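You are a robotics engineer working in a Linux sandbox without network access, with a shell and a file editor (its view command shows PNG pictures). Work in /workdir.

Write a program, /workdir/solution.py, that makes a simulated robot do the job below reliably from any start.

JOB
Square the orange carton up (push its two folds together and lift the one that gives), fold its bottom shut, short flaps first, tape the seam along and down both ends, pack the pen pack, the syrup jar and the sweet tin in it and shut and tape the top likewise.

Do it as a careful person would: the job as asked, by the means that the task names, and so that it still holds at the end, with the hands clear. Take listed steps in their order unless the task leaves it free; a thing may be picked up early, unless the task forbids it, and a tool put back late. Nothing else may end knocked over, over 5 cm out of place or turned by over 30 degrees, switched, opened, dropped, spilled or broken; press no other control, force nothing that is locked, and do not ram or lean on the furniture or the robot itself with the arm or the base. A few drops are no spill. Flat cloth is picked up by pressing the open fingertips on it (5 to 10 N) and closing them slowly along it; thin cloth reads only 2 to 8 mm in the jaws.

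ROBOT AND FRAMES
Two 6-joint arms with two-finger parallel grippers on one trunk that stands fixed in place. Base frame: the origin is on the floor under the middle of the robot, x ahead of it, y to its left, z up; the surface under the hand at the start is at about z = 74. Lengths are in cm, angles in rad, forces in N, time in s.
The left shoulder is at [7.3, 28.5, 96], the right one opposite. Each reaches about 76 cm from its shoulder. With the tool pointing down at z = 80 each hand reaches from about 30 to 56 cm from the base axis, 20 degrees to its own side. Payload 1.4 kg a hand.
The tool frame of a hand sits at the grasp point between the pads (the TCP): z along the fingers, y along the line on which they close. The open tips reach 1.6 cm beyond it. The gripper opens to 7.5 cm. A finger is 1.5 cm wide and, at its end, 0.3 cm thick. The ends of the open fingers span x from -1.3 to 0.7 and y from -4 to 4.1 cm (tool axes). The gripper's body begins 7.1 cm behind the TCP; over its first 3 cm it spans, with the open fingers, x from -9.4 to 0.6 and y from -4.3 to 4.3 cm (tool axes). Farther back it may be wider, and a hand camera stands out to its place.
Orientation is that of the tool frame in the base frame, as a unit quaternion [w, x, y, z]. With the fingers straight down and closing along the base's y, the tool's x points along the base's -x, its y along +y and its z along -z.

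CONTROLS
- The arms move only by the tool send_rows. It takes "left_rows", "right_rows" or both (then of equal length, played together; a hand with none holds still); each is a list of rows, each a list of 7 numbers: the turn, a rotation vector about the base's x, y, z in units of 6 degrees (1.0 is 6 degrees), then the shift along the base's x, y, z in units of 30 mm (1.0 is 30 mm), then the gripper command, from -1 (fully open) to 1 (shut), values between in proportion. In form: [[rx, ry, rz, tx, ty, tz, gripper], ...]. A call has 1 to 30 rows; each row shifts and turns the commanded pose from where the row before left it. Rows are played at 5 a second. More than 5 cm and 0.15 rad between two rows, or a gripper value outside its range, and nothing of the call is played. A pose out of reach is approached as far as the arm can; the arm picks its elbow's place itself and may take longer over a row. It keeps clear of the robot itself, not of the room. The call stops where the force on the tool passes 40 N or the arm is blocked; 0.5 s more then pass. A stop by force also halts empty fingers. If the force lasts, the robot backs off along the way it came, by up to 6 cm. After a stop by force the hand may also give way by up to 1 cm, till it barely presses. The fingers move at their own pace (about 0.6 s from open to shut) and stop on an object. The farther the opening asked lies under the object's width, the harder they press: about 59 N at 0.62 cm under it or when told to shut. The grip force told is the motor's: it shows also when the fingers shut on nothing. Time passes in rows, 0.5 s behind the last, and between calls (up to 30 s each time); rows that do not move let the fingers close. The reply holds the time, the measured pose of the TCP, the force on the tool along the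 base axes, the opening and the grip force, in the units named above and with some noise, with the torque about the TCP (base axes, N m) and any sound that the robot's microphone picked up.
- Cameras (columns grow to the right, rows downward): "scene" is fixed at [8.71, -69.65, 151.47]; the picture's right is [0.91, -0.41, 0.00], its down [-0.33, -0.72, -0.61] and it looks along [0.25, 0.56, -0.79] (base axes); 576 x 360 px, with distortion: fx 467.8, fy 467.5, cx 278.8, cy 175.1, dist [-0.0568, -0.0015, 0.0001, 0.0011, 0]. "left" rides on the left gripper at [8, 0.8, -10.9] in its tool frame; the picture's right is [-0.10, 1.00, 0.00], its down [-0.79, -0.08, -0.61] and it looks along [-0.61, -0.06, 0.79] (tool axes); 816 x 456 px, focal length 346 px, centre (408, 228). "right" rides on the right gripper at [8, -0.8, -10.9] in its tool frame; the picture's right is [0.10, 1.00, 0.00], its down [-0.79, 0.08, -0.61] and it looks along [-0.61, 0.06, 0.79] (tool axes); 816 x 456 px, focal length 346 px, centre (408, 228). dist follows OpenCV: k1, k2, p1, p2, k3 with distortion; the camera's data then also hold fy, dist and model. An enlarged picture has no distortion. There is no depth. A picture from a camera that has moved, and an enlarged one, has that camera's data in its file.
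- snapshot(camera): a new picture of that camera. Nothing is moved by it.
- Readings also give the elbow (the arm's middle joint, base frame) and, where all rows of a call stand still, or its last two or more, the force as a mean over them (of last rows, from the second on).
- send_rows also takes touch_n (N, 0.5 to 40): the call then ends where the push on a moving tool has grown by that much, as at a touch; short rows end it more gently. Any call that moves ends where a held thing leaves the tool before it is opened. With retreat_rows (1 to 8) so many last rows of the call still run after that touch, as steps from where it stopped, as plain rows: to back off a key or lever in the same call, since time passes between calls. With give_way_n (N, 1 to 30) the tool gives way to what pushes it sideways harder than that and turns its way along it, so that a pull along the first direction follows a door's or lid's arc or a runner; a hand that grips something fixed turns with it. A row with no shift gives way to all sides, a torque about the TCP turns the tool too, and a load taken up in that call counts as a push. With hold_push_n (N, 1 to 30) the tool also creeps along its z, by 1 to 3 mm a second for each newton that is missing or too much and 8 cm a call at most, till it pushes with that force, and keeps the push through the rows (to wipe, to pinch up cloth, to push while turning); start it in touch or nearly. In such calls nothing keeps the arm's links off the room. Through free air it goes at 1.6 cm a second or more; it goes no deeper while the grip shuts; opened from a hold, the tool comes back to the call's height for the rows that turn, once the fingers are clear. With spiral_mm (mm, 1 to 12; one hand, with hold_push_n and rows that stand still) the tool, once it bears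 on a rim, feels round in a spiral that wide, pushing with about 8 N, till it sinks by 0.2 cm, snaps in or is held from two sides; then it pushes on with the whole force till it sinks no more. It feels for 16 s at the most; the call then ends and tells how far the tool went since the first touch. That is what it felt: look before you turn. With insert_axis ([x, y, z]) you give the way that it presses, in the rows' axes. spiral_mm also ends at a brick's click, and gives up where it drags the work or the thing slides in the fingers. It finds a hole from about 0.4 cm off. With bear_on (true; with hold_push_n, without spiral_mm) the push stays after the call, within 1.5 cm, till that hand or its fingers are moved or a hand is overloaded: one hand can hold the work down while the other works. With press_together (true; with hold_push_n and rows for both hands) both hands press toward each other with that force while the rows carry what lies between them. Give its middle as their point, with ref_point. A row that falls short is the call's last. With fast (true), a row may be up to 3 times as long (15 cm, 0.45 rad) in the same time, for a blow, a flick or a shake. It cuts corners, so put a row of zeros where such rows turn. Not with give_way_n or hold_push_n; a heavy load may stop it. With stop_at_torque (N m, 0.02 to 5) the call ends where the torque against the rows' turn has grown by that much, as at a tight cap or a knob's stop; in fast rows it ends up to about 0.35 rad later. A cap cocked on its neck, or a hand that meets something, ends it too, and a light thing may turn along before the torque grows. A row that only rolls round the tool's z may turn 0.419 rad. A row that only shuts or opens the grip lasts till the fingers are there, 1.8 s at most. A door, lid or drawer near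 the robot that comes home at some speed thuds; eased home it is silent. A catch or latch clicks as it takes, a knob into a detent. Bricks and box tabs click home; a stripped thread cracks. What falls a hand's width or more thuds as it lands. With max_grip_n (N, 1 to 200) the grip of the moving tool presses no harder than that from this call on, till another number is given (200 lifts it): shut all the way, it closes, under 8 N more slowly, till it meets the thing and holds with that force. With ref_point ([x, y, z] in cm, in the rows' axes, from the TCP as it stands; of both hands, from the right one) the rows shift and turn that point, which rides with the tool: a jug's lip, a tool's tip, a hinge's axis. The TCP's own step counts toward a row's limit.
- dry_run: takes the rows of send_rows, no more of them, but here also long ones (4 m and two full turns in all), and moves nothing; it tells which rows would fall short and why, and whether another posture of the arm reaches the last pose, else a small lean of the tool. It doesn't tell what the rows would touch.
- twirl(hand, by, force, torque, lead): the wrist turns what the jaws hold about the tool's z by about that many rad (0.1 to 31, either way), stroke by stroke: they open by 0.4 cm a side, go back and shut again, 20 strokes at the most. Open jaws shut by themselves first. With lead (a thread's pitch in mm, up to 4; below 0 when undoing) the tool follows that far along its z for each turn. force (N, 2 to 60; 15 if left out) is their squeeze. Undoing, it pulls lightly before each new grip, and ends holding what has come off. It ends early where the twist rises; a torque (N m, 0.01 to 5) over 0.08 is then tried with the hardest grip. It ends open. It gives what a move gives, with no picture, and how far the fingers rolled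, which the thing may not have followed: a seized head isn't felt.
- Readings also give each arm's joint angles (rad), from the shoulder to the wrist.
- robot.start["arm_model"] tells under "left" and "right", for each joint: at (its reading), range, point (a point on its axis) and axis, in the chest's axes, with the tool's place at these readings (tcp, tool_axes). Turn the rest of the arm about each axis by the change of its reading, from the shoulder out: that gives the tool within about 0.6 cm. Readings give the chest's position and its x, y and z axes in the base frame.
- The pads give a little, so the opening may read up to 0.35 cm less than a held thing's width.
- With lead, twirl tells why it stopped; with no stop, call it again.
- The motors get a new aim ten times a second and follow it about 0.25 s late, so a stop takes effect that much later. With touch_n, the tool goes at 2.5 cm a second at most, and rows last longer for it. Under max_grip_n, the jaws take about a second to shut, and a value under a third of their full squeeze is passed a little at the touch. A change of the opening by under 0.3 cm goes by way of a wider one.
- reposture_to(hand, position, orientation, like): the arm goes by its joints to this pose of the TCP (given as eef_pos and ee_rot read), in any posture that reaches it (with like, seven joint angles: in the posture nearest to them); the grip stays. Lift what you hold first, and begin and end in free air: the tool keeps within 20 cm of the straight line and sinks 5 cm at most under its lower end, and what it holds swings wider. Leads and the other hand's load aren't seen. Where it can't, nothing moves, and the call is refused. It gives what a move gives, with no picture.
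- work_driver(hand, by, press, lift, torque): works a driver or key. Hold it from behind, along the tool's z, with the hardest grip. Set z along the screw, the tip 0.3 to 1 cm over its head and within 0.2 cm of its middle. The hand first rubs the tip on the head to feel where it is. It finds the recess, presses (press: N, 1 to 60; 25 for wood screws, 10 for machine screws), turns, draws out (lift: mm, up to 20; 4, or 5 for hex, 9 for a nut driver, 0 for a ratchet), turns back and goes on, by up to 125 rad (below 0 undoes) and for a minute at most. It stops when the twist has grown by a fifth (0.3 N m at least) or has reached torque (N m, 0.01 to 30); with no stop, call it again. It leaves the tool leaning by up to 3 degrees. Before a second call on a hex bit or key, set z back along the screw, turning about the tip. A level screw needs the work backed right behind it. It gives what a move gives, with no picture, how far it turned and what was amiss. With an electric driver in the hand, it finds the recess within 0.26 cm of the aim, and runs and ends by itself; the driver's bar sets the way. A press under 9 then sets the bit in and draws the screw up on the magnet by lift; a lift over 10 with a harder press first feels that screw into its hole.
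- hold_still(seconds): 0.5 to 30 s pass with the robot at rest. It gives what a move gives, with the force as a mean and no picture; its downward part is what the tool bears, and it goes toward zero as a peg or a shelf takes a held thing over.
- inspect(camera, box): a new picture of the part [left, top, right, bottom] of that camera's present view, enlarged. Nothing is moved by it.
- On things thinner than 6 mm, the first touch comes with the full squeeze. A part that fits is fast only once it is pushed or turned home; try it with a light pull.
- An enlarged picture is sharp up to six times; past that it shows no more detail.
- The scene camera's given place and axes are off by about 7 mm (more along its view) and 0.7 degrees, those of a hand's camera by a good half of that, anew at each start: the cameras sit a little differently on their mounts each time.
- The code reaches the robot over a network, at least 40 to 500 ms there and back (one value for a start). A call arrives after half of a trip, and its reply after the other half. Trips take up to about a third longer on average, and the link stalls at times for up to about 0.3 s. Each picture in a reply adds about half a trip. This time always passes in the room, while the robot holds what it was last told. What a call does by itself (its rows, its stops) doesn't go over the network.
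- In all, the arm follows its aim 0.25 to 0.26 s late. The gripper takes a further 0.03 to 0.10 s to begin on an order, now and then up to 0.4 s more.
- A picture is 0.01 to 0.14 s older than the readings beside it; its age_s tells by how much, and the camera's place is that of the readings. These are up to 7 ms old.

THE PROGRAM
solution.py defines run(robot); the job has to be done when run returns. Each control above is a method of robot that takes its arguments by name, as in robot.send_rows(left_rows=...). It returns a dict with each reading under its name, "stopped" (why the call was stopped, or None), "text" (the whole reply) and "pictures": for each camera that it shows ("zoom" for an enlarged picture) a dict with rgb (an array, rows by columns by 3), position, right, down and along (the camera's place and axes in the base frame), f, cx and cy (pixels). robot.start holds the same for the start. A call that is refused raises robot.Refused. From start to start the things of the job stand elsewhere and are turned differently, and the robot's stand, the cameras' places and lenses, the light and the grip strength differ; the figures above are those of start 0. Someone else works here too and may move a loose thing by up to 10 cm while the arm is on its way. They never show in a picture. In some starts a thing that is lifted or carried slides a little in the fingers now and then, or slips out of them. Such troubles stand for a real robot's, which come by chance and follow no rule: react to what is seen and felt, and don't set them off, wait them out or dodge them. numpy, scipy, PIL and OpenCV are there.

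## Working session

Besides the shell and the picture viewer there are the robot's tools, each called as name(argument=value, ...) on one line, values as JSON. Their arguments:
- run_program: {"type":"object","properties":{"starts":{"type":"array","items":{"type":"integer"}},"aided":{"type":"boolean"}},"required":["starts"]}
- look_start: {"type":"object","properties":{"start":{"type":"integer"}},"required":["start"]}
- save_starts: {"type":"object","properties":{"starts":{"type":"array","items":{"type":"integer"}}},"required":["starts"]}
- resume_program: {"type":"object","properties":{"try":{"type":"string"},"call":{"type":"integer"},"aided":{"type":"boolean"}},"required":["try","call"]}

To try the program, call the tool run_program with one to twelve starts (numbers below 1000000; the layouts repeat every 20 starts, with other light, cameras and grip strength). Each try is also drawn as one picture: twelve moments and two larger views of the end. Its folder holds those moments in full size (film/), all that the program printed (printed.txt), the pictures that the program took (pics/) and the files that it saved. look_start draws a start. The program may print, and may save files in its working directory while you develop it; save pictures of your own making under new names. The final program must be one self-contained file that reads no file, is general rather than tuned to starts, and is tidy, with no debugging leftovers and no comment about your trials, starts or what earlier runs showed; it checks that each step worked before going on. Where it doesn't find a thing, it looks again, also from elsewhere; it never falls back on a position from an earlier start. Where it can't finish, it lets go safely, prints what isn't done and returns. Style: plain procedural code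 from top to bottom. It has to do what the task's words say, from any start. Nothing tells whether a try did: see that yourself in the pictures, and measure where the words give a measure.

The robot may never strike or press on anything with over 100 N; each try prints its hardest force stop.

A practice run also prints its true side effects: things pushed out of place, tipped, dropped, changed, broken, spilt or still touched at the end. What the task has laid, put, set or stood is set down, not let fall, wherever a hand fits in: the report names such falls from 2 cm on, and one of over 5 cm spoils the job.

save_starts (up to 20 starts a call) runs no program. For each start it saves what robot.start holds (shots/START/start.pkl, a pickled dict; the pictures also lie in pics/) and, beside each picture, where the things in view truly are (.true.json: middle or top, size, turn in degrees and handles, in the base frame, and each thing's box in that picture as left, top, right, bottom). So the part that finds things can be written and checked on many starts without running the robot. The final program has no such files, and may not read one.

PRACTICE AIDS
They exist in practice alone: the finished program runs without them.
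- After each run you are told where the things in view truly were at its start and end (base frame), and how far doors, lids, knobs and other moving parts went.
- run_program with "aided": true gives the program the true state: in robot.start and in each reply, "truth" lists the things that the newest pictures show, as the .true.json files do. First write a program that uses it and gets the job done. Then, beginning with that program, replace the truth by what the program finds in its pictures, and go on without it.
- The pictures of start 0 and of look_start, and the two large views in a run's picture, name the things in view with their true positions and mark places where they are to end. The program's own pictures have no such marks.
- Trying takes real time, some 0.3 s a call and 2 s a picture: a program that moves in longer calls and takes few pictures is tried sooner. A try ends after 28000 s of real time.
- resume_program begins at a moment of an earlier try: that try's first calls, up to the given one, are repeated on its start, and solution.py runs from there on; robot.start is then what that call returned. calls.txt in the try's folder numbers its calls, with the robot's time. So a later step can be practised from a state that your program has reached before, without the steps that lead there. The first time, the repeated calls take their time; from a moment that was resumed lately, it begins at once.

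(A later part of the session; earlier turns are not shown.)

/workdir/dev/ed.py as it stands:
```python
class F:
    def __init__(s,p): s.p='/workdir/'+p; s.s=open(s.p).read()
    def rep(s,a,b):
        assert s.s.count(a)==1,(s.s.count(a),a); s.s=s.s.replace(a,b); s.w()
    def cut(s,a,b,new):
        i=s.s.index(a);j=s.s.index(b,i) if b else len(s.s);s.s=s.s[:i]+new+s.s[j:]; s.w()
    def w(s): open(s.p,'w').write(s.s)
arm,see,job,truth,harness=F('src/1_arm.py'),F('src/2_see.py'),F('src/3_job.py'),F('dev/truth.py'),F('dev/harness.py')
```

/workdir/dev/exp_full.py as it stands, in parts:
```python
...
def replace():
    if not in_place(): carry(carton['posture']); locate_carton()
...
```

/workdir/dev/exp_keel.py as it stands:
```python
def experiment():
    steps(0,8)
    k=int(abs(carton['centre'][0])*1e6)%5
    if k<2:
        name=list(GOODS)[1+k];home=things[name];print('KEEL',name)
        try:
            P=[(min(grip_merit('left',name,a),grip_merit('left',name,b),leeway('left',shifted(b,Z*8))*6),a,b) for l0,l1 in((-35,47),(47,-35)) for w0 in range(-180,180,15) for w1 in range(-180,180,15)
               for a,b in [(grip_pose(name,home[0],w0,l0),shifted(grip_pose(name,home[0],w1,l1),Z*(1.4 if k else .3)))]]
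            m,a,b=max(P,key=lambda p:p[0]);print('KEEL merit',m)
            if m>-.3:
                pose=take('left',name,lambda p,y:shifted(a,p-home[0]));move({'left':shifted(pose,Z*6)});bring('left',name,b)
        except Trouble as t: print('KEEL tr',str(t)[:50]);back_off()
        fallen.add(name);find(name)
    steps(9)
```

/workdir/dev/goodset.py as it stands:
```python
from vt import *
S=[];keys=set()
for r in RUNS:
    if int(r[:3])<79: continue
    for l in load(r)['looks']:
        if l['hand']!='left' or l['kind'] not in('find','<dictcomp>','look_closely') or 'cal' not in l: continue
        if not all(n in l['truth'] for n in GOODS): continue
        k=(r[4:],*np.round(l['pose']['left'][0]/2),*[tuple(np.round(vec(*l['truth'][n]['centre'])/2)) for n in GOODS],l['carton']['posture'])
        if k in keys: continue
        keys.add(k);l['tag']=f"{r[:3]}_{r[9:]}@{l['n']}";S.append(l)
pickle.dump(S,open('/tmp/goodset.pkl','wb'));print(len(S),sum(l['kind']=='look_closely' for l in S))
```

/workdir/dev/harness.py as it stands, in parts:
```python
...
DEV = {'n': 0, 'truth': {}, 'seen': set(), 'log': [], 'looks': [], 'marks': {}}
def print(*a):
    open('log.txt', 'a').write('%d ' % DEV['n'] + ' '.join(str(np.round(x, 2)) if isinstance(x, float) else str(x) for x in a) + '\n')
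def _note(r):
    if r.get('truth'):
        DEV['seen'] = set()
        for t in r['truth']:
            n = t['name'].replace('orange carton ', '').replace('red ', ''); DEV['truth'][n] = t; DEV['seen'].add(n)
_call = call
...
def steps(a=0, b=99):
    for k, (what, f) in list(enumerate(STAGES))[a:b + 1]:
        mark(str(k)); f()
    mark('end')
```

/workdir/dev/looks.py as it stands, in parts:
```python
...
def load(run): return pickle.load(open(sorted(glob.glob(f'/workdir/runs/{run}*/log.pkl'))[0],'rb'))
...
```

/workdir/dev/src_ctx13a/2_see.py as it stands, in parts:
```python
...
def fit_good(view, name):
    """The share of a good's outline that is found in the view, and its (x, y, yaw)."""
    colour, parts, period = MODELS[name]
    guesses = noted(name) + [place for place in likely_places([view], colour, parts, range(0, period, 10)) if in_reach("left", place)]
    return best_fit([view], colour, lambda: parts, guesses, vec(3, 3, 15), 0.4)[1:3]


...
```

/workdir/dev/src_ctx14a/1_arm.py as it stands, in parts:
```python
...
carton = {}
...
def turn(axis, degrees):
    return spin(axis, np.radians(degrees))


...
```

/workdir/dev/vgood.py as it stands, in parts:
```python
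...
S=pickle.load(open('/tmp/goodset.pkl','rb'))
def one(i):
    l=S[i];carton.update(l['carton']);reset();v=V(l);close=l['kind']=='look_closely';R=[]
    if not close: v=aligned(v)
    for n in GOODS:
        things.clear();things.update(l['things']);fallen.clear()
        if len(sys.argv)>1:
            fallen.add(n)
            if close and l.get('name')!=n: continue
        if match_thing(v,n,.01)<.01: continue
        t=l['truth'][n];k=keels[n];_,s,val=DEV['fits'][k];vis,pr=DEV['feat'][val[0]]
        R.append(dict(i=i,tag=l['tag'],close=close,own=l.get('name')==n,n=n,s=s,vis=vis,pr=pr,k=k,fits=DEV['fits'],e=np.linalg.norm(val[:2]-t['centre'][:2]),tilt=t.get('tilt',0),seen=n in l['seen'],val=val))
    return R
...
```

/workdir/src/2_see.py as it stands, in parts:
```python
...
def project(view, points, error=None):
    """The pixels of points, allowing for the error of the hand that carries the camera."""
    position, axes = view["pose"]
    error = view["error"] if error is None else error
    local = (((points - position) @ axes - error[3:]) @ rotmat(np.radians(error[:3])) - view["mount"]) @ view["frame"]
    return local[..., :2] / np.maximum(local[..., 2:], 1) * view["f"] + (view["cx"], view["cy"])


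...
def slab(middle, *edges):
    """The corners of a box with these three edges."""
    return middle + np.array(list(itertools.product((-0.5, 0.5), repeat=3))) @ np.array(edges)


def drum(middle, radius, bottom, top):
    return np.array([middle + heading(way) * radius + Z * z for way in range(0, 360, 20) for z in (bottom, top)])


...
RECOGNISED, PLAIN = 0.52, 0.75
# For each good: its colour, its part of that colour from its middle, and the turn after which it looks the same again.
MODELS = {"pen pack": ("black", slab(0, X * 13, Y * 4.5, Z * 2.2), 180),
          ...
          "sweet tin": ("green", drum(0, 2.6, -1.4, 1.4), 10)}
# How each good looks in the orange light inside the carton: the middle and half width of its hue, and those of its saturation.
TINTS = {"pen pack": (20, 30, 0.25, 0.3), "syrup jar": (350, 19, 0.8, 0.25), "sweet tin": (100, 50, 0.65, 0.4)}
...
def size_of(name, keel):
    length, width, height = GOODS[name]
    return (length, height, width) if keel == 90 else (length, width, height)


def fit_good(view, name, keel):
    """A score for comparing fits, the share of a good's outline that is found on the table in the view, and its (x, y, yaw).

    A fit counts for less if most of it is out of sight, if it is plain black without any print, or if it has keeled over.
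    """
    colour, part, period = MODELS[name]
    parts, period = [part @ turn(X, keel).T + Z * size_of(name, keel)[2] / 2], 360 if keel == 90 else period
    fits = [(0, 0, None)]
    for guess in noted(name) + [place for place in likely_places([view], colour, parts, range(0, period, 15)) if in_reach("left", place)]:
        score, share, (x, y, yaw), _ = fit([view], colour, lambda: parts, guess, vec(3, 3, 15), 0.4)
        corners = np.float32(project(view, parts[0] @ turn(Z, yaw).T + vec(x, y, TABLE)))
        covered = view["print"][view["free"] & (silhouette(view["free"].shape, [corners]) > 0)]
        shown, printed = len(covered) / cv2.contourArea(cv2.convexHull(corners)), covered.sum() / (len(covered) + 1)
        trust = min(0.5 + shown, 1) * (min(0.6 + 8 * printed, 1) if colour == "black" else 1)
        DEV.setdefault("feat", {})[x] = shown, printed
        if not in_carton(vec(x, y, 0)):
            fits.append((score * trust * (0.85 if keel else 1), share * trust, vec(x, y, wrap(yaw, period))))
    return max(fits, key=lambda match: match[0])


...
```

```bash
cd /workdir && ./py dev/goodset.py && sed -i "s/^for n in GOODS:/for n in NAMES:/; s/^    for n in GOODS:/    for n in NAMES:/; s/^def one(i):/NAMES=[g for g in GOODS if g[-3:] in os.environ.get('G','ack jar tin')]\ndef one(i):/; s/    if not close: v=aligned(v)/    if in_carton(l['pose']['left'][0]*(1,1,0)): return []\n    if not close: v=aligned(v)/" dev/vgood.py && time G=jar ./py dev/vgood.py | cut -c1-330; cat > /tmp/e.py <<'E'
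from ed import *
see.cut('# For each good: its colour, its part','# How each good looks','''# For each good: its colour, its parts from its middle, and the turn after which it looks the same again.
MODELS = {"pen pack": ("black", [slab(0, X * 13, Y * 4.5, Z * 2.2)], 180),
          "syrup jar": ("red", [drum(0, 2.4, 1, 1.9), drum(0, 2.1, -1.8, 1)], 10),
          "sweet tin": ("green", [drum(0, 2.6, -1.4, 1.4)], 10)}
''')
see.rep('''    colour, part, period = MODELS[name]
    parts, period = [part @ turn(X, keel).T + Z * size_of(name, keel)[2] / 2], 360 if keel == 90 else period
''','''    colour, parts, period = MODELS[name]
    parts, period = [part @ turn(X, keel).T + Z * size_of(name, keel)[2] / 2 for part in parts], 360 if keel == 90 else period
''')
see.rep('project(view, parts[0] @ turn(Z, yaw).T','project(view, np.vstack(parts) @ turn(Z, yaw).T')
E
./py /tmp/e.py; G=jar ./py dev/vgood.py | cut -c1-330
```

```text
645 399
syrup jar 0 189 true pct s[45 57 84 87 92 93] vis[ 18  36  72 104 106 108] pr[ 0  0  0  1  8 12] keels 
   false 0 
syrup jar 1 90 true pct s[22 29 94 94 95 95] vis[102 102 102 102 102 103] pr[0 0 2 4 7 8] keels 
   false 1 46/v57/p0/e2
syrup jar 0 177 true pct s[45 55 62 70 88 94] vis[ 17  35  67 103 105 108] pr[ 0  0  0  1  8 12] keels 
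   false 0 
syrup jar 1 90 true pct s[20 29 64 69 95 95] vis[ 95 102 102 102 102 103] pr[0 0 2 4 7 8] keels 
   false 6 70/v66/p9/e2 59/v27/p6/e2 57/v66/p0/e2 56/v65/p0/e2 52/v73/p0/e2 51/v33/p2/e2
real	0m32.821s
user	1m0.796s
sys	0m1.096s
```

```bash
cd /workdir && cat > /tmp/e.py <<'E'
from ed import *
see.rep('''    parts, period = [part @ turn(X, keel).T + Z * size_of(name, keel)[2] / 2 for part in parts], 360 if keel == 90 else period
''','''    parts, period = (parts, 360) if keel == 90 else (parts[:1], period)
    parts = [part @ turn(X, keel).T + Z * size_of(name, keel)[2] / 2 for part in parts]
''')
see.rep('''# For each good: its colour, its parts from its middle, and the turn after which it looks the same again.
''','''# For each good: its colour, its parts from its middle, and the turn after which it looks the same again.
# The jar's glass looks red only when it lies on its side.
''')
E
./py /tmp/e.py; G="jar" ./py dev/vgood.py 1 | cut -c1-330;  G="tin ack" ./py dev/vgood.py | cut -c1-330
```

```text
syrup jar 0 189 true pct s[54 70 84 87 92 93] vis[ 19  37  73 104 107 109] pr[ 0  0  0  1  9 13] keels {(0, 0): 179, (0, 90): 3, (0, 180): 0, (1, 0): 0, (1, 90): 6, (1, 180): 1}
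   false 2 50/v81/p1/e25k 48/v22/p0/e31k
syrup jar 1 90 true pct s[78 88 94 94 95 95] vis[102 102 102 102 102 103] pr[0 0 2 4 7 8] keels {(0, 0): 81, (0, 90): 0, (0, 180): 0, (1, 0): 0, (1, 90): 9, (1, 180): 0}
   false 0 
pen pack 0 174 true pct s[48 57 67 76 94 96] vis[ 16  26  64 102 104 105] pr[ 1  8 15 20 34 39] keels 
   false 0 
pen pack 1 121 true pct s[47 67 78 81 97 97] vis[ 28  69  88 101 102 102] pr[11 15 22 26 31 37] keels 
   false 3 84/v91/p22/e2 56/v63/p0/e30 48/v19/p22/e3
sweet tin 0 169 true pct s[45 48 67 83 90 93] vis[ 18  53  91 104 106 107] pr[ 0  0  0  4 10 14] keels 
   false 1 52/v106/p0/e4
sweet tin 1 108 true pct s[40 73 92 95 96 96] vis[ 72  89 101 102 102 102] pr[ 0  0  2  4  9 10] keels 
   false 0 
```

```bash
cd /workdir && python3 - <<'E'
import pickle
K={}
for s,k in((60,1),(66,1),(61,0)):
    d=pickle.loads(pickle.load(open(f'runs/090_start{s}/log.pkl','rb'))['marks']['0']);K[tuple(d['truth']['orange carton']['centre'])]=k
s=open('dev/exp_keel.py').read()
s=s.replace("    steps(0,8)\n","    k=%r.get(tuple(DEV['truth']['orange carton']['centre']),5)\n    steps(0,8)\n"%K).replace("    k=int(abs(carton['centre'][0])*1e6)%5\n","")
open('dev/exp_keel2.py','w').write(s);print(s[:300])
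E
./mk < dev/exp_keel2.py; cat dev/brief.py
```

```text
def experiment():
    k={(31.5, -17.5, 74.2): 1, (42.8, -22.3, 74.2): 1, (40.6, -15.3, 74.2): 0}.get(tuple(DEV['truth']['orange carton']['centre']),5)
    steps(0,8)
    if k<2:
        name=list(GOODS)[1+k];home=things[name];print('KEEL',name)
        try:
            P=[(min(grip_merit('left',name
import glob,re,sys,collections
for d in sorted(glob.glob('/workdir/runs/%s*/log.txt'%sys.argv[1])):
    out=[];last=None
    for l in open(d):
        n,t=l.strip().split(None,1)
        if t.startswith('=='): st=t.split()[1]
        if t.startswith('Trouble'): out.append(f"{n}#{st} "+re.sub(r'the |; .*|stopped in row \d+|row \d+:?','',t.split(': ',1)[1])[:48].strip())
        if t.startswith('yellower') and len(sys.argv)>2: out.append(n+' y '+t[9:])
        if t.startswith('EXC'): out.append(n+' '+t[:70])
    print(d.split('/')[-2][4:],f'[{st}]','|'.join(out))
```

run_program(starts=[60,66,61,78,51,44,62,63,67,69,70,73], aided=true)

```text
start 60: the program ran to its end; ended at 985 s after 547 calls; force stops 0; side effects: none; picture: runs/092_start60/film.png
truly, at the start (base frame, cm): orange carton middle [31.5, -17.5, 74.2], turned -90.0 degrees; pen pack middle [38.4, 0.1, 75.1], turned -3.0 degrees; orange carton inside top [26.5, -17.5, 81.8], turned -90.0 degrees; syrup jar middle [19.3, 6.8, 75.9], turned 12.0 degrees; sweet tin middle [32.1, 18.5, 75.4], turned 17.0 degrees; orange carton left bottom flap middle [22.5, -14.5, 74.8], turned to 0.0 degrees (shut 90.0, open 0.0); orange carton left wall middle [31.5, -14.5, 74.8], turned to 2.0 degrees (shut 90.0, open 0.0); orange carton front bottom flap middle [22.1, -17.5, 74.2], turned to 0.0 degrees (shut 90.0, open 0.0); orange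 carton left top flap middle [40.5, -14.5, 74.8], turned to 0.0 degrees (shut 90.0, open 0.0); orange carton back wall middle [31.5, -32.5, 75.1], turned to 178.0 degrees (shut 90.0, open 0.0); orange carton front top flap middle [40.9, -17.5, 74.2], turned to 0.0 degrees (shut 90.0, open 0.0); orange carton back bottom flap middle [22.1, -32.5, 75.1], turned to 0.0 degrees (shut 90.0, open 0.0); orange carton right wall middle [31.5, -35.5, 74.4], turned to 2.0 degrees (shut 90.0, open 0.0); orange carton right bottom flap middle [22.5, -35.5, 74.4], turned to -0.0 degrees (shut 90.0, open 0.0); orange carton back top flap middle [40.9, -32.5, 75.1], turned to 0.0 degrees (shut 90.0, open 0.0); orange carton right top flap middle [40.5, -35.5, 74.4], turned to -0.0 degrees (shut 90.0, open 0.0)
truly, at the end (base frame, cm): orange carton middle [44.2, 9.1, 79.7], turned -25.0 degrees; syrup jar middle [43.0, 4.5, 76.3], turned -68.0 degrees; red tape gun middle [35.5, -59.1, 76.9], turned 5.0 degrees; orange carton left top flap middle [35.0, 5.0, 84.9], turned to 90.0 degrees (shut 90.0, open 0.0); orange carton left wall middle [31.5, 6.5, 79.7], turned to 88.2 degrees (shut 90.0, open 0.0); orange carton front top flap middle [42.6, 5.6, 85.3], turned to 90.3 degrees (shut 90.0, open 0.0); orange carton back top flap middle [39.7, -1.6, 85.3], turned to 90.1 degrees (shut 90.0, open 0.0); orange carton right top flap middle [47.3, -1.0, 84.9], turned to 90.0 degrees (shut 90.0, open 0.0); orange carton back wall middle [38.1, -5.0, 79.7], turned to 91.8 degrees (shut 90.0, open 0.0); orange carton back bottom flap middle [39.7, -1.6, 74.2], turned to 90.0 degrees (shut 90.0, open 0.0); orange carton right wall middle [50.8, -2.5, 79.7], turned to 88.2 degrees (shut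 90.0, open 0.0)
truly, parts that move: orange carton left bottom flap turns from 90 (shut) to 0 (open) degrees: 0 at the start, -3 to 172 on the way, 89.7 at the end; orange carton left wall turns from 90 (shut) to 0 (open) degrees: 2 at the start, 2 to 135 on the way, 88.2 at the end; orange carton front bottom flap turns from 90 (shut) to 0 (open) degrees: 0 at the start, -7.6 to 90.3 on the way, 90.1 at the end; orange carton left top flap turns from 90 (shut) to 0 (open) degrees: 0 at the start, -1.8 to 167.4 on the way, 90 at the end; orange carton back wall turns from 90 (shut) to 0 (open) degrees: 178 at the start, 45 to 178 on the way, 91.8 at the end; orange carton front top flap turns from 90 (shut) to 0 (open) degrees: 0 at the start, -7 to 90.3 on the way, 90.3 at the end; orange carton back bottom flap turns from 90 (shut) to 0 (open) degrees: 0 at the start, -1.9 to 90.4 on the way, 90 at the end; orange carton right wall turns from 90 (shut) to 0 (open) degrees: 2 at the start, 2 to 135 on the way, 88.2 at the end

start 66: the program ran to its end; ended at 1162 s after 582 calls; force stops 0; side effects: none; picture: runs/092_start66/film.png
truly, at the start (base frame, cm): orange carton middle [42.8, -22.3, 74.2], turned -102.0 degrees; pen pack middle [59.3, 13.6, 75.1], turned -83.0 degrees; orange carton inside top [37.9, -21.3, 81.8], turned -102.0 degrees; syrup jar middle [34.2, 9.0, 75.9], turned 12.0 degrees; sweet tin middle [57.2, -6.3, 75.4], turned -74.0 degrees; orange carton back wall middle [39.5, -37.0, 75.1], turned to 178.0 degrees (shut 90.0, open 0.0); orange carton back bottom flap middle [30.4, -35.0, 75.1], turned to 0.0 degrees (shut 90.0, open 0.0); orange carton back top flap middle [48.7, -39.0, 75.1], turned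 to 0.0 degrees (shut 90.0, open 0.0); orange carton front bottom flap middle [33.6, -20.3, 74.2], turned to 0.0 degrees (shut 90.0, open 0.0); orange carton left wall middle [43.4, -19.4, 74.8], turned to 2.0 degrees (shut 90.0, open 0.0); orange carton left bottom flap middle [34.6, -17.5, 74.8], turned to 0.0 degrees (shut 90.0, open 0.0); orange carton front top flap middle [51.9, -24.4, 74.2], turned to 0.0 degrees (shut 90.0, open 0.0); orange carton left top flap middle [52.2, -21.3, 74.8], turned to 0.0 degrees (shut 90.0, open 0.0); red tape gun middle [53.7, -62.3, 76.9], turned 29.0 degrees
truly, at the end (base frame, cm): orange carton middle [43.5, 8.5, 79.7], turned -25.0 degrees; sweet tin middle [48.7, 1.3, 77.3], turned 117.0 degrees; red tape gun middle [37.7, -44.5, 76.9], turned 50.0 degrees; orange carton left top flap middle [34.2, 4.5, 84.9], turned to 90.2 degrees (shut 90.0, open 0.0); orange carton left wall middle [30.7, 6.0, 79.7], turned to 88.3 degrees (shut 90.0, open 0.0); orange carton front top flap middle [41.8, 5.1, 85.3], turned to 90.3 degrees (shut 90.0, open 0.0); orange carton back top flap middle [39.0, -2.1, 85.3], turned to 90.1 degrees (shut 90.0, open 0.0); orange carton left bottom flap middle [34.2, 4.5, 74.5], turned to 89.7 degrees (shut 90.0, open 0.0); orange carton right top flap middle [46.6, -1.5, 84.9], turned to 90.0 degrees (shut 90.0, open 0.0); orange carton front bottom flap middle [41.8, 5.1, 74.2], turned to 90.0 degrees (shut 90.0, open 0.0); orange carton back wall middle [37.3, -5.6, 79.7], turned to 91.7 degrees (shut 90.0, open 0.0); orange carton back bottom flap middle [39.0, -2.1, 74.2], turned to 90.0 degrees (shut 90.0, open 0.0); orange carton right wall middle [50.1, -3.0, 79.7], turned to 88.3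 degrees (shut 90.0, open 0.0)
truly, parts that move: orange carton back wall turns from 90 (shut) to 0 (open) degrees: 178 at the start, 45 to 178 on the way, 91.7 at the end; orange carton back bottom flap turns from 90 (shut) to 0 (open) degrees: 0 at the start, -4.4 to 90.4 on the way, 90 at the end; orange carton back top flap turns from 90 (shut) to 0 (open) degrees: 0 at the start, 0 to 90.3 on the way, 90.1 at the end; orange carton front bottom flap turns from 90 (shut) to 0 (open) degrees: 0 at the start, -8 to 90.4 on the way, 90 at the end; orange carton left wall turns from 90 (shut) to 0 (open) degrees: 2 at the start, 2 to 135 on the way, 88.3 at the end; orange carton left bottom flap turns from 90 (shut) to 0 (open) degrees: 0 at the start, -2.4 to 172 on the way, 89.7 at the end; orange carton front top flap turns from 90 (shut) to 0 (open) degrees: 0 at the start, -7.5 to 90.3 on the way, 90.3 at the end; orange carton left top flap turns from 90 (shut) to 0 (open) degrees: 0 at the start, -1.5 to 170.6 on the way, 90.2 at the end

start 61: the program ran to its end; ended at 926 s after 538 calls; force stops 0; side effects: none; picture: runs/092_start61/film.png
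truly, at the start (base frame, cm): orange carton middle [40.6, -15.3, 74.2], turned -101.0 degrees; pen pack middle [53.8, 8.3, 75.1], turned -105.0 degrees; orange carton inside top [35.7, -14.3, 81.8], turned -101.0 degrees; syrup jar middle [54.1, 28.2, 75.9], turned 59.0 degrees; sweet tin middle [42.8, 4.9, 75.4], turned -177.0 degrees; orange carton left bottom flap middle [32.3, -10.6, 74.8], turned to 0.0 degrees (shut 90.0, open 0.0); orange carton front bottom flap middle [31.4, -13.5, 74.2], turned to 0.0 degrees (shut 90.0, open 0.0); orange carton left wall middle [41.1, -12.3, 74.8], turned to 2.0 degrees (shut 90.0, open 0.0); orange carton back bottom flap middle [28.5, -28.2, 75.1], turned to 0.0 degrees (shut 90.0, open 0.0); orange carton right bottom flap middle [28.4, -31.3, 74.4], turned to -0.0 degrees (shut 90.0, open 0.0); orange carton back wall middle [37.8, -30.0, 75.1], turned to 178.0 degrees (shut 90.0, open 0.0); orange carton right wall middle [37.2, -33.0, 74.4], turned to 2.0 degrees (shut 90.0, open 0.0); orange carton left top flap middle [50.0, -14.0, 74.8], turned to 0.0 degrees (shut 90.0, open 0.0); orange carton front top flap middle [49.8, -17.0, 74.2], turned to 0.0 degrees (shut 90.0, open 0.0); orange carton back top flap middle [47.0, -31.7, 75.1], turned to 0.0 degrees (shut 90.0, open 0.0); orange carton right top flap middle [46.0, -34.6, 74.4], turned to -0.0 degrees (shut 90.0, open 0.0)
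truly, at the end (base frame, cm): orange carton middle [44.5, 8.2, 79.7], turned -32.0 degrees; red tape gun middle [48.3, -56.2, 76.9], turned 23.0 degrees; orange carton left top flap middle [34.8, 5.3, 84.9], turned to 90.2 degrees (shut 90.0, open 0.0); orange carton left wall middle [31.5, 7.3, 79.7], turned to 88.3 degrees (shut 90.0, open 0.0); orange carton front top flap middle [42.4, 4.9, 85.3], turned to 90.3 degrees (shut 90.0, open 0.0); orange carton back top flap middle [38.6, -1.8, 85.3], turned to 90.1 degrees (shut 90.0, open 0.0); orange carton right top flap middle [46.3, -2.2, 84.9], turned to 90.1 degrees (shut 90.0, open 0.0); orange carton back wall middle [36.6, -5.0, 79.7], turned to 91.7 degrees (shut 90.0, open 0.0); orange carton front bottom flap middle [42.4, 4.9, 74.2], turned to 90.1 degrees (shut 90.0, open 0.0); orange carton back bottom flap middle [38.6, -1.8, 74.2], turned to 90.0 degrees (shut 90.0, open 0.0); orange carton right wall middle [49.6, -4.2, 79.7], turned to 88.3 degrees (shut 90.0, open 0.0)
truly, parts that move: orange carton left bottom flap turns from 90 (shut) to 0 (open) degrees: 0 at the start, -1.7 to 172 on the way, 89.7 at the end; orange carton front bottom flap turns from 90 (shut) to 0 (open) degrees: 0 at the start, -6.9 to 90.4 on the way, 90.1 at the end; orange carton left wall turns from 90 (shut) to 0 (open) degrees: 2 at the start, 2 to 135 on the way, 88.3 at the end; orange carton back bottom flap turns from 90 (shut) to 0 (open) degrees: 0 at the start, 0 to 90.5 on the way, 90 at the end; orange carton right bottom flap turns from 90 (shut) to 0 (open) degrees: -0 at the start, -0 to 172 on the way, 89.7 at the end; orange carton back wall turns from 90 (shut) to 0 (open) degrees: 178 at the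 start, 45 to 178 on the way, 91.7 at the end; orange carton right wall turns from 90 (shut) to 0 (open) degrees: 2 at the start, 2 to 135 on the way, 88.3 at the end; orange carton left top flap turns from 90 (shut) to 0 (open) degrees: 0 at the start, -1.5 to 169.5 on the way, 90.2 at the end

start 78: the program ran to its end; ended at 959 s after 501 calls; force stops 0; side effects: none; picture: runs/092_start78/film.png
truly, at the start (base frame, cm): orange carton middle [33.8, -3.1, 74.2], turned -76.0 degrees; pen pack middle [52.5, 2.1, 75.1], turned -57.0 degrees; orange carton inside top [29.0, -4.3, 81.8], turned -76.0 degrees; syrup jar middle [55.7, 31.8, 75.9], turned -92.0 degrees; sweet tin middle [44.6, 18.7, 75.4], turned 117.0 degrees; orange carton back bottom flap middle [28.4, -20.0, 75.1], turned to 0.0 degrees (shut 90.0, open 0.0); orange carton back wall middle [37.5, -17.7, 75.1], turned to 178.0 degrees (shut 90.0, open 0.0); orange carton right bottom flap middle [29.5, -22.8, 74.4], turned to -0.0 degrees (shut 90.0, open 0.0); orange carton right wall middle [38.2, -20.6, 74.4], turned to 2.0 degrees (shut 90.0, open 0.0); orange carton front bottom flap middle [24.7, -5.4, 74.2], turned to 0.0 degrees (shut 90.0, open 0.0); orange carton left bottom flap middle [24.3, -2.4, 74.8], turned to 0.0 degrees (shut 90.0, open 0.0); orange carton left wall middle [33.1, -0.2, 74.8], turned to 2.0 degrees (shut 90.0, open 0.0); orange carton back top flap middle [46.6, -15.4, 75.1], turned to 0.0 degrees (shut 90.0, open 0.0); orange carton front top flap middle [42.9, -0.8, 74.2], turned to 0.0 degrees (shut 90.0, open 0.0); orange carton left top flap middle [41.8, 2.0, 74.8], turned to 0.0 degrees (shut 90.0, open 0.0); red tape gun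 middle [40.1, -46.3, 76.9], turned 9.0 degrees
truly, at the end (base frame, cm): orange carton middle [44.6, 9.5, 79.7], turned -30.0 degrees; pen pack middle [41.2, -1.1, 75.8], turned -28.0 degrees; red tape gun middle [41.1, -46.5, 76.9], turned 10.0 degrees; orange carton left top flap middle [35.1, 6.2, 84.8], turned to 92.1 degrees (shut 90.0, open 0.0); orange carton left wall middle [31.7, 8.0, 79.7], turned to 88.3 degrees (shut 90.0, open 0.0); orange carton front top flap middle [42.7, 6.2, 85.3], turned to 90.3 degrees (shut 90.0, open 0.0); orange carton back top flap middle [39.2, -0.7, 85.3], turned to 90.3 degrees (shut 90.0, open 0.0); orange carton right top flap middle [46.9, -0.8, 84.8], turned to 92.3 degrees (shut 90.0, open 0.0); orange carton back wall middle [37.3, -4.0, 79.7], turned to 91.7 degrees (shut 90.0, open 0.0); orange carton front bottom flap middle [42.7, 6.2, 74.2], turned to 90.0 degrees (shut 90.0, open 0.0); orange carton back bottom flap middle [39.2, -0.7, 74.2], turned to 90.0 degrees (shut 90.0, open 0.0); orange carton right wall middle [50.3, -2.6, 79.7], turned to 88.3 degrees (shut 90.0, open 0.0); orange carton right bottom flap middle [46.9, -0.8, 74.5], turned to 89.7 degrees (shut 90.0, open 0.0)
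truly, parts that move: orange carton back bottom flap turns from 90 (shut) to 0 (open) degrees: 0 at the start, 0 to 90.5 on the way, 90 at the end; orange carton back wall turns from 90 (shut) to 0 (open) degrees: 178 at the start, 45 to 178 on the way, 91.7 at the end; orange carton right bottom flap turns from 90 (shut) to 0 (open) degrees: -0 at the start, -0 to 172 on the way, 89.7 at the end; orange carton right wall turns from 90 (shut) to 0 (open) degrees: 2 at the start, 2 to 135 on the way, 88.3 at the end; orange carton front bottom flap turns from 90 (shut) to 0 (open) degrees: 0 at the start, -7.4 to 90.5 on the way, 90 at the end; orange carton left bottom flap turns from 90 (shut) to 0 (open) degrees: 0 at the start, -0.3 to 172 on the way, 89.7 at the end; orange carton left wall turns from 90 (shut) to 0 (open) degrees: 2 at the start, 2 to 135 on the way, 88.3 at the end; orange carton back top flap turns from 90 (shut) to 0 (open) degrees: 0 at the start, -0.6 to 90.5 on the way, 90.3 at the end

start 51: the program ran to its end; ended at 986 s after 520 calls; force stops 0; side effects: none; picture: runs/092_start51/film.png
truly, at the start (base frame, cm): orange carton middle [42.9, -13.0, 74.2], turned -72.0 degrees; pen pack middle [34.4, 14.6, 75.1], turned -39.0 degrees; orange carton inside top [38.2, -14.5, 81.8], turned -72.0 degrees; syrup jar middle [37.4, 3.3, 75.9], turned -159.0 degrees; sweet tin middle [56.1, 9.8, 75.4], turned -67.0 degrees; orange carton front bottom flap middle [34.0, -15.8, 74.2], turned to 0.0 degrees (shut 90.0, open 0.0); orange carton left bottom flap middle [33.5, -12.8, 74.8], turned to 0.0 degrees (shut 90.0, open 0.0); orange carton back bottom flap middle [38.6, -30.1, 75.1], turned to 0.0 degrees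 (shut 90.0, open 0.0); orange carton left wall middle [42.0, -10.1, 74.8], turned to 2.0 degrees (shut 90.0, open 0.0); orange carton back wall middle [47.5, -27.2, 75.1], turned to 178.0 degrees (shut 90.0, open 0.0); orange carton left top flap middle [50.6, -7.4, 74.8], turned to 0.0 degrees (shut 90.0, open 0.0); orange carton front top flap middle [51.9, -10.1, 74.2], turned to 0.0 degrees (shut 90.0, open 0.0); orange carton back top flap middle [56.4, -24.4, 75.1], turned to 0.0 degrees (shut 90.0, open 0.0); red tape gun middle [47.5, -54.7, 76.9], turned 11.0 degrees; leaflet middle [76.5, -21.7, 87.3], turned -92.0 degrees
truly, at the end (base frame, cm): orange carton middle [44.1, 8.7, 79.7], turned -30.0 degrees; red tape gun middle [48.8, -55.4, 76.9], turned 11.0 degrees; orange carton left top flap middle [34.7, 5.4, 84.9], turned to 90.5 degrees (shut 90.0, open 0.0); orange carton left wall middle [31.3, 7.2, 79.7], turned to 87.8 degrees (shut 90.0, open 0.0); orange carton front top flap middle [42.3, 5.4, 85.3], turned to 90.3 degrees (shut 90.0, open 0.0); orange carton back top flap middle [38.9, -1.6, 85.3], turned to 90.2 degrees (shut 90.0, open 0.0); orange carton back wall middle [37.0, -4.9, 79.7], turned to 92.2 degrees (shut 90.0, open 0.0)
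truly, parts that move: orange carton front bottom flap turns from 90 (shut) to 0 (open) degrees: 0 at the start, -7.3 to 90.3 on the way, 90 at the end; orange carton left bottom flap turns from 90 (shut) to 0 (open) degrees: 0 at the start, -2 to 172 on the way, 89.7 at the end; orange carton back bottom flap turns from 90 (shut) to 0 (open) degrees: 0 at the start, -0.1 to 90.4 on the way, 90 at the end; orange carton left wall turns from 90 (shut) to 0 (open) degrees: 2 at the start, 2 to 135 on the way, 87.8 at the end; orange carton back wall turns from 90 (shut) to 0 (open) degrees: 178 at the start, 45 to 178 on the way, 92.2 at the end; orange carton left top flap turns from 90 (shut) to 0 (open) degrees: 0 at the start, -0.9 to 168 on the way, 90.5 at the end; orange carton front top flap turns from 90 (shut) to 0 (open) degrees: 0 at the start, -7 to 90.3 on the way, 90.3 at the end; orange carton back top flap turns from 90 (shut) to 0 (open) degrees: 0 at the start, 0 to 90.4 on the way, 90.2 at the end

start 44: the program ran to its end; ended at 0 s after 0 calls; force stops 0; side effects: none; picture: runs/092_start44/film.png
truly, at the start (base frame, cm): pen pack middle [37.7, 11.9, 75.1], turned -137.0 degrees; orange carton inside top [34.1, -8.8, 81.8], turned -95.0 degrees; syrup jar middle [63.6, 18.1, 75.9], turned -62.0 degrees; sweet tin middle [55.0, 23.4, 75.4], turned 67.0 degrees; orange carton front bottom flap middle [29.7, -8.5, 74.2], turned to 0.0 degrees (shut 90.0, open 0.0); orange carton left bottom flap middle [30.3, -5.5, 74.8], turned to 0.0 degrees (shut 90.0, open 0.0); orange carton back bottom flap middle [28.4, -23.4, 75.1], turned to 0.0 degrees (shut 90.0, open 0.0); orange carton left wall middle [39.3, -6.2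, 74.8], turned to 2.0 degrees (shut 90.0, open 0.0); orange carton back wall middle [37.8, -24.2, 75.1], turned to 178.0 degrees (shut 90.0, open 0.0); orange carton right bottom flap middle [28.6, -26.4, 74.4], turned to -0.0 degrees (shut 90.0, open 0.0); orange carton right wall middle [37.5, -27.2, 74.4], turned to 2.0 degrees (shut 90.0, open 0.0); orange carton left top flap middle [48.2, -7.0, 74.8], turned to 0.0 degrees (shut 90.0, open 0.0); orange carton front top flap middle [48.4, -10.0, 74.2], turned to 0.0 degrees (shut 90.0, open 0.0); orange carton back top flap middle [47.1, -25.0, 75.1], turned to 0.0 degrees (shut 90.0, open 0.0); orange carton right top flap middle [46.5, -27.9, 74.4], turned to -0.0 degrees (shut 90.0, open 0.0); leaflet middle [70.4, -11.5, 87.3], turned -79.0 degrees
truly, at the end (base frame, cm): pen pack middle [37.7, 11.9, 75.1], turned -137.0 degrees; orange carton inside top [34.1, -8.8, 81.8], turned -95.0 degrees; syrup jar middle [63.6, 18.1, 75.9], turned -62.0 degrees; sweet tin middle [55.0, 23.4, 75.4], turned 67.0 degrees; orange carton front bottom flap middle [29.7, -8.5, 74.2], turned to 0.0 degrees (shut 90.0, open 0.0); orange carton left bottom flap middle [30.3, -5.5, 74.8], turned to 0.0 degrees (shut 90.0, open 0.0); orange carton back bottom flap middle [28.4, -23.4, 75.1], turned to 0.0 degrees (shut 90.0, open 0.0); orange carton left wall middle [39.3, -6.2, 74.8], turned to 2.0 degrees (shut 90.0, open 0.0); orange carton back wall middle [37.8, -24.2, 75.1], turned to 178.0 degrees (shut 90.0, open 0.0); orange carton right bottom flap middle [28.6, -26.4, 74.4], turned to -0.0 degrees (shut 90.0, open 0.0); orange carton right wall middle [37.5, -27.2, 74.4], turned to 2.0 degrees (shut 90.0, open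 0.0); orange carton left top flap middle [48.2, -7.0, 74.8], turned to 0.0 degrees (shut 90.0, open 0.0); orange carton front top flap middle [48.4, -10.0, 74.2], turned to 0.0 degrees (shut 90.0, open 0.0); orange carton back top flap middle [47.1, -25.0, 75.1], turned to 0.0 degrees (shut 90.0, open 0.0); orange carton right top flap middle [46.5, -27.9, 74.4], turned to -0.0 degrees (shut 90.0, open 0.0); leaflet middle [70.4, -11.5, 87.3], turned -79.0 degrees
truly, parts that move: orange carton front bottom flap turns from 90 (shut) to 0 (open) degrees: 0 at the start, 0 to 0 on the way, 0 at the end; orange carton left bottom flap turns from 90 (shut) to 0 (open) degrees: 0 at the start, 0 to 0 on the way, 0 at the end; orange carton back bottom flap turns from 90 (shut) to 0 (open) degrees: 0 at the start, 0 to 0 on the way, 0 at the end; orange carton left wall turns from 90 (shut) to 0 (open) degrees: 2 at the start, 2 to 2 on the way, 2 at the end; orange carton back wall turns from 90 (shut) to 0 (open) degrees: 178 at the start, 178 to 178 on the way, 178 at the end; orange carton right bottom flap turns from 90 (shut) to 0 (open) degrees: -0 at the start, -0 to -0 on the way, -0 at the end; orange carton right wall turns from 90 (shut) to 0 (open) degrees: 2 at the start, 2 to 2 on the way, 2 at the end; orange carton left top flap turns from 90 (shut) to 0 (open) degrees: 0 at the start, 0 to 0 on the way, 0 at the end

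start 62: the program ran to its end; ended at 853 s after 479 calls; force stops 0; side effects: none; picture: runs/092_start62/film.png
truly, at the start (base frame, cm): orange carton middle [39.9, -13.6, 74.2], turned -76.0 degrees; pen pack middle [55.5, 26.1, 75.1], turned -68.0 degrees; orange carton inside top [35.1, -14.8, 81.8], turned -76.0 degrees; syrup jar middle [37.2, 24.3, 75.9], turned -122.0 degrees; sweet tin middle [40.6, 6.5, 75.4], turned -42.0 degrees; orange carton front bottom flap middle [30.8, -15.8, 74.2], turned to 0.0 degrees (shut 90.0, open 0.0); orange carton left bottom flap middle [30.5, -12.8, 74.8], turned to 0.0 degrees (shut 90.0, open 0.0); orange carton back bottom flap middle [34.4, -30.4, 75.1], turned to 0.0 degrees (shut 90.0, open 0.0); orange carton left wall middle [39.2, -10.7, 74.8], turned to 2.0 degrees (shut 90.0, open 0.0); orange carton back wall middle [43.5, -28.1, 75.1], turned to 178.0 degrees (shut 90.0, open 0.0); orange carton left top flap middle [47.9, -8.5, 74.8], turned to 0.0 degrees (shut 90.0, open 0.0); orange carton front top flap middle [49.0, -11.4, 74.2], turned to 0.0 degrees (shut 90.0, open 0.0); orange carton back top flap middle [52.6, -25.9, 75.1], turned to 0.0 degrees (shut 90.0, open 0.0); leaflet middle [67.7, -10.5, 87.3], turned -81.0 degrees; red tape gun middle [44.6, -57.3, 76.9], turned 28.0 degrees
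truly, at the end (base frame, cm): orange carton middle [44.6, 9.3, 79.7], turned -32.0 degrees; red tape gun middle [44.4, -57.6, 76.9], turned 29.0 degrees; orange carton left top flap middle [35.0, 6.5, 84.9], turned to 90.9 degrees (shut 90.0, open 0.0); orange carton left wall middle [31.7, 8.4, 79.7], turned to 88.1 degrees (shut 90.0, open 0.0); orange carton front top flap middle [42.6, 6.1, 85.3], turned to 90.3 degrees (shut 90.0, open 0.0); orange carton back top flap middle [38.9, -0.7, 85.3], turned to 90.2 degrees (shut 90.0, open 0.0); orange carton right top flap middle [46.5, -1.1, 84.8], turned to 91.7 degrees (shut 90.0, open 0.0); orange carton back wall middle [36.8, -3.9, 79.7], turned to 91.9 degrees (shut 90.0, open 0.0); orange carton right wall middle [49.8, -3.0, 79.7], turned to 88.1 degrees (shut 90.0, open 0.0)
truly, parts that move: orange carton front bottom flap turns from 90 (shut) to 0 (open) degrees: 0 at the start, -8 to 90.4 on the way, 90 at the end; orange carton left bottom flap turns from 90 (shut) to 0 (open) degrees: 0 at the start, -0.9 to 172 on the way, 89.7 at the end; orange carton back bottom flap turns from 90 (shut) to 0 (open) degrees: 0 at the start, -3.1 to 90.4 on the way, 90 at the end; orange carton left wall turns from 90 (shut) to 0 (open) degrees: 2 at the start, 2 to 135 on the way, 88.1 at the end; orange carton back wall turns from 90 (shut) to 0 (open) degrees: 178 at the start, 45 to 178 on the way, 91.9 at the end; orange carton left top flap turns from 90 (shut) to 0 (open) degrees: 0 at the start, -1.6 to 172 on the way, 90.9 at the end; orange carton front top flap turns from 90 (shut) to 0 (open) degrees: 0 at the start, -6.8 to 90.4 on the way, 90.3 at the end; orange carton back top flap turns from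 90 (shut) to 0 (open) degrees: 0 at the start, -0.3 to 90.4 on the way, 90.2 at the end

start 63: the program ran to its end; ended at 649 s after 305 calls; force stops 0; side effects: none; picture: runs/092_start63/film.png
truly, at the start (base frame, cm): orange carton middle [36.3, -14.2, 74.2], turned -74.0 degrees; pen pack middle [55.1, 28.9, 75.1], turned -26.0 degrees; orange carton inside top [31.6, -15.6, 81.8], turned -74.0 degrees; syrup jar middle [38.4, 11.5, 75.9], turned 105.0 degrees; sweet tin middle [37.2, 2.0, 75.4], turned 91.0 degrees; orange carton back wall middle [40.6, -28.6, 75.1], turned to 178.0 degrees (shut 90.0, open 0.0); orange carton back bottom flap middle [31.6, -31.2, 75.1], turned to 0.0 degrees (shut 90.0, open 0.0); orange carton left wall middle [35.5, -11.3, 74.8], turned to 2.0 degrees (shut 90.0, open 0.0); orange carton back top flap middle [49.6, -25.9, 75.1], turned to 0.0 degrees (shut 90.0, open 0.0); orange carton front bottom flap middle [27.3, -16.9, 74.2], turned to 0.0 degrees (shut 90.0, open 0.0); orange carton left bottom flap middle [26.9, -13.9, 74.8], turned to 0.0 degrees (shut 90.0, open 0.0); orange carton front top flap middle [45.3, -11.6, 74.2], turned to 0.0 degrees (shut 90.0, open 0.0); orange carton left top flap middle [44.1, -8.8, 74.8], turned to 0.0 degrees (shut 90.0, open 0.0); red tape gun middle [42.0, -46.2, 76.9], turned 2.0 degrees; leaflet middle [67.8, -12.1, 87.3], turned -94.0 degrees
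truly, at the end (base frame, cm): orange carton middle [44.6, 9.5, 79.7], turned -25.0 degrees; pen pack middle [50.9, 20.2, 75.1], turned -26.0 degrees; orange carton inside top [41.4, 2.5, 74.8], turned -25.0 degrees; syrup jar middle [38.1, 28.9, 75.9], turned 132.0 degrees; sweet tin middle [48.7, 2.0, 76.1], turned 108.0 degrees; orange carton left top flap middle [31.9, 6.9, 88.7], turned to 0.0 degrees (shut 90.0, open 0.0); orange carton left wall middle [31.9, 6.9, 79.7], turned to 88.0 degrees (shut 90.0, open 0.0); orange carton front top flap middle [44.6, 9.5, 89.1], turned to 0.4 degrees (shut 90.0, open 0.0); orange carton back top flap middle [38.7, -4.7, 89.1], turned to -0.2 degrees (shut 90.0, open 0.0); orange carton left bottom flap middle [35.4, 5.4, 74.6], turned to 90.0 degrees (shut 90.0, open 0.0); orange carton back wall middle [38.7, -4.7, 79.7], turned to 92.0 degrees (shut 90.0, open 0.0); orange carton front bottom flap middle [43.0, 6.1, 74.2], turned to 90.3 degrees (shut 90.0, open 0.0); orange carton back bottom flap middle [40.3, -1.2, 74.2], turned to 90.0 degrees (shut 90.0, open 0.0); orange carton right top flap middle [51.3, -2.0, 88.7], turned to 0.1 degrees (shut 90.0, open 0.0); orange carton right bottom flap middle [47.8, -0.5, 74.6], turned to 90.0 degrees (shut 90.0, open 0.0); orange carton right wall middle [51.3, -2.0, 79.7], turned to 88.0 degrees (shut 90.0, open 0.0)
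truly, parts that move: orange carton back wall turns from 90 (shut) to 0 (open) degrees: 178 at the start, 45 to 178 on the way, 92 at the end; orange carton back bottom flap turns from 90 (shut) to 0 (open) degrees: 0 at the start, 0 to 90.4 on the way, 90 at the end; orange carton left wall turns from 90 (shut) to 0 (open) degrees: 2 at the start, 2 to 135 on the way, 88 at the end; orange carton back top flap turns from 90 (shut) to 0 (open) degrees: 0 at the start, -0.7 to 3.4 on the way, -0.2 at the end; orange carton front bottom flap turns from 90 (shut) to 0 (open) degrees: 0 at the start, -7.7 to 90.4 on the way, 90.3 at the end; orange carton left bottom flap turns from 90 (shut) to 0 (open) degrees: 0 at the start, -1.3 to 172 on the way, 90 at the end; orange carton front top flap turns from 90 (shut) to 0 (open) degrees: 0 at the start, 0 to 3.8 on the way, 0.4 at the end; orange carton left top flap turns from 90 (shut) to 0 (open) degrees: 0 at the start, 0 to 0 on the way, 0 at the end

start 67: the program ran to its end; ended at 0 s after 0 calls; force stops 0; side effects: none; picture: runs/092_start67/film.png
truly, at the start (base frame, cm): pen pack middle [39.1, -0.4, 75.1], turned -37.0 degrees; orange carton inside top [23.8, -23.8, 81.8], turned -70.0 degrees; syrup jar middle [26.9, 6.9, 75.9], turned 147.0 degrees; sweet tin middle [53.7, 8.9, 75.4], turned 131.0 degrees; orange carton back wall middle [33.6, -36.2, 75.1], turned to 178.0 degrees (shut 90.0, open 0.0); orange carton left wall middle [27.5, -19.3, 74.8], turned to 2.0 degrees (shut 90.0, open 0.0); orange carton back bottom flap middle [24.8, -39.4, 75.1], turned to 0.0 degrees (shut 90.0, open 0.0); orange carton back top flap middle [42.4, -33.0, 75.1], turned to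 0.0 degrees (shut 90.0, open 0.0); orange carton front bottom flap middle [19.7, -25.4, 74.2], turned to 0.0 degrees (shut 90.0, open 0.0); orange carton front top flap middle [37.3, -18.9, 74.2], turned to 0.0 degrees (shut 90.0, open 0.0); orange carton left bottom flap middle [19.0, -22.4, 74.8], turned to 0.0 degrees (shut 90.0, open 0.0); orange carton left top flap middle [35.9, -16.2, 74.8], turned to 0.0 degrees (shut 90.0, open 0.0); leaflet middle [63.9, -21.9, 87.3], turned -97.0 degrees; red tape gun middle [43.0, -65.8, 76.9], turned -16.0 degrees
truly, at the end (base frame, cm): pen pack middle [39.1, -0.4, 75.1], turned -37.0 degrees; orange carton inside top [23.8, -23.8, 81.8], turned -70.0 degrees; syrup jar middle [26.9, 6.9, 75.9], turned 147.0 degrees; sweet tin middle [53.7, 8.9, 75.4], turned 131.0 degrees; orange carton back wall middle [33.6, -36.2, 75.1], turned to 178.0 degrees (shut 90.0, open 0.0); orange carton left wall middle [27.5, -19.3, 74.8], turned to 2.0 degrees (shut 90.0, open 0.0); orange carton back bottom flap middle [24.8, -39.4, 75.1], turned to 0.0 degrees (shut 90.0, open 0.0); orange carton back top flap middle [42.4, -33.0, 75.1], turned to 0.0 degrees (shut 90.0, open 0.0); orange carton front bottom flap middle [19.7, -25.4, 74.2], turned to 0.0 degrees (shut 90.0, open 0.0); orange carton front top flap middle [37.3, -18.9, 74.2], turned to 0.0 degrees (shut 90.0, open 0.0); orange carton left bottom flap middle [19.0, -22.4, 74.8], turned to 0.0 degrees (shut 90.0, open 0.0); orange carton left top flap middle [35.9, -16.2, 74.8], turned to 0.0 degrees (shut 90.0, open 0.0); leaflet middle [63.9, -21.9, 87.3], turned -97.0 degrees; red tape gun middle [43.0, -65.8, 76.9], turned -16.0 degrees
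truly, parts that move: orange carton back wall turns from 90 (shut) to 0 (open) degrees: 178 at the start, 178 to 178 on the way, 178 at the end; orange carton left wall turns from 90 (shut) to 0 (open) degrees: 2 at the start, 2 to 2 on the way, 2 at the end; orange carton back bottom flap turns from 90 (shut) to 0 (open) degrees: 0 at the start, 0 to 0 on the way, 0 at the end; orange carton back top flap turns from 90 (shut) to 0 (open) degrees: 0 at the start, 0 to 0 on the way, 0 at the end; orange carton front bottom flap turns from 90 (shut) to 0 (open) degrees: 0 at the start, 0 to 0 on the way, 0 at the end; orange carton front top flap turns from 90 (shut) to 0 (open) degrees: 0 at the start, 0 to 0 on the way, 0 at the end; orange carton left bottom flap turns from 90 (shut) to 0 (open) degrees: 0 at the start, 0 to 0 on the way, 0 at the end; orange carton left top flap turns from 90 (shut) to 0 (open) degrees: 0 at the start, 0 to 0 on the way, 0 at the end

start 69: the program ran to its end; ended at 1030 s after 525 calls; force stops 0; side effects: none; picture: runs/092_start69/film.png
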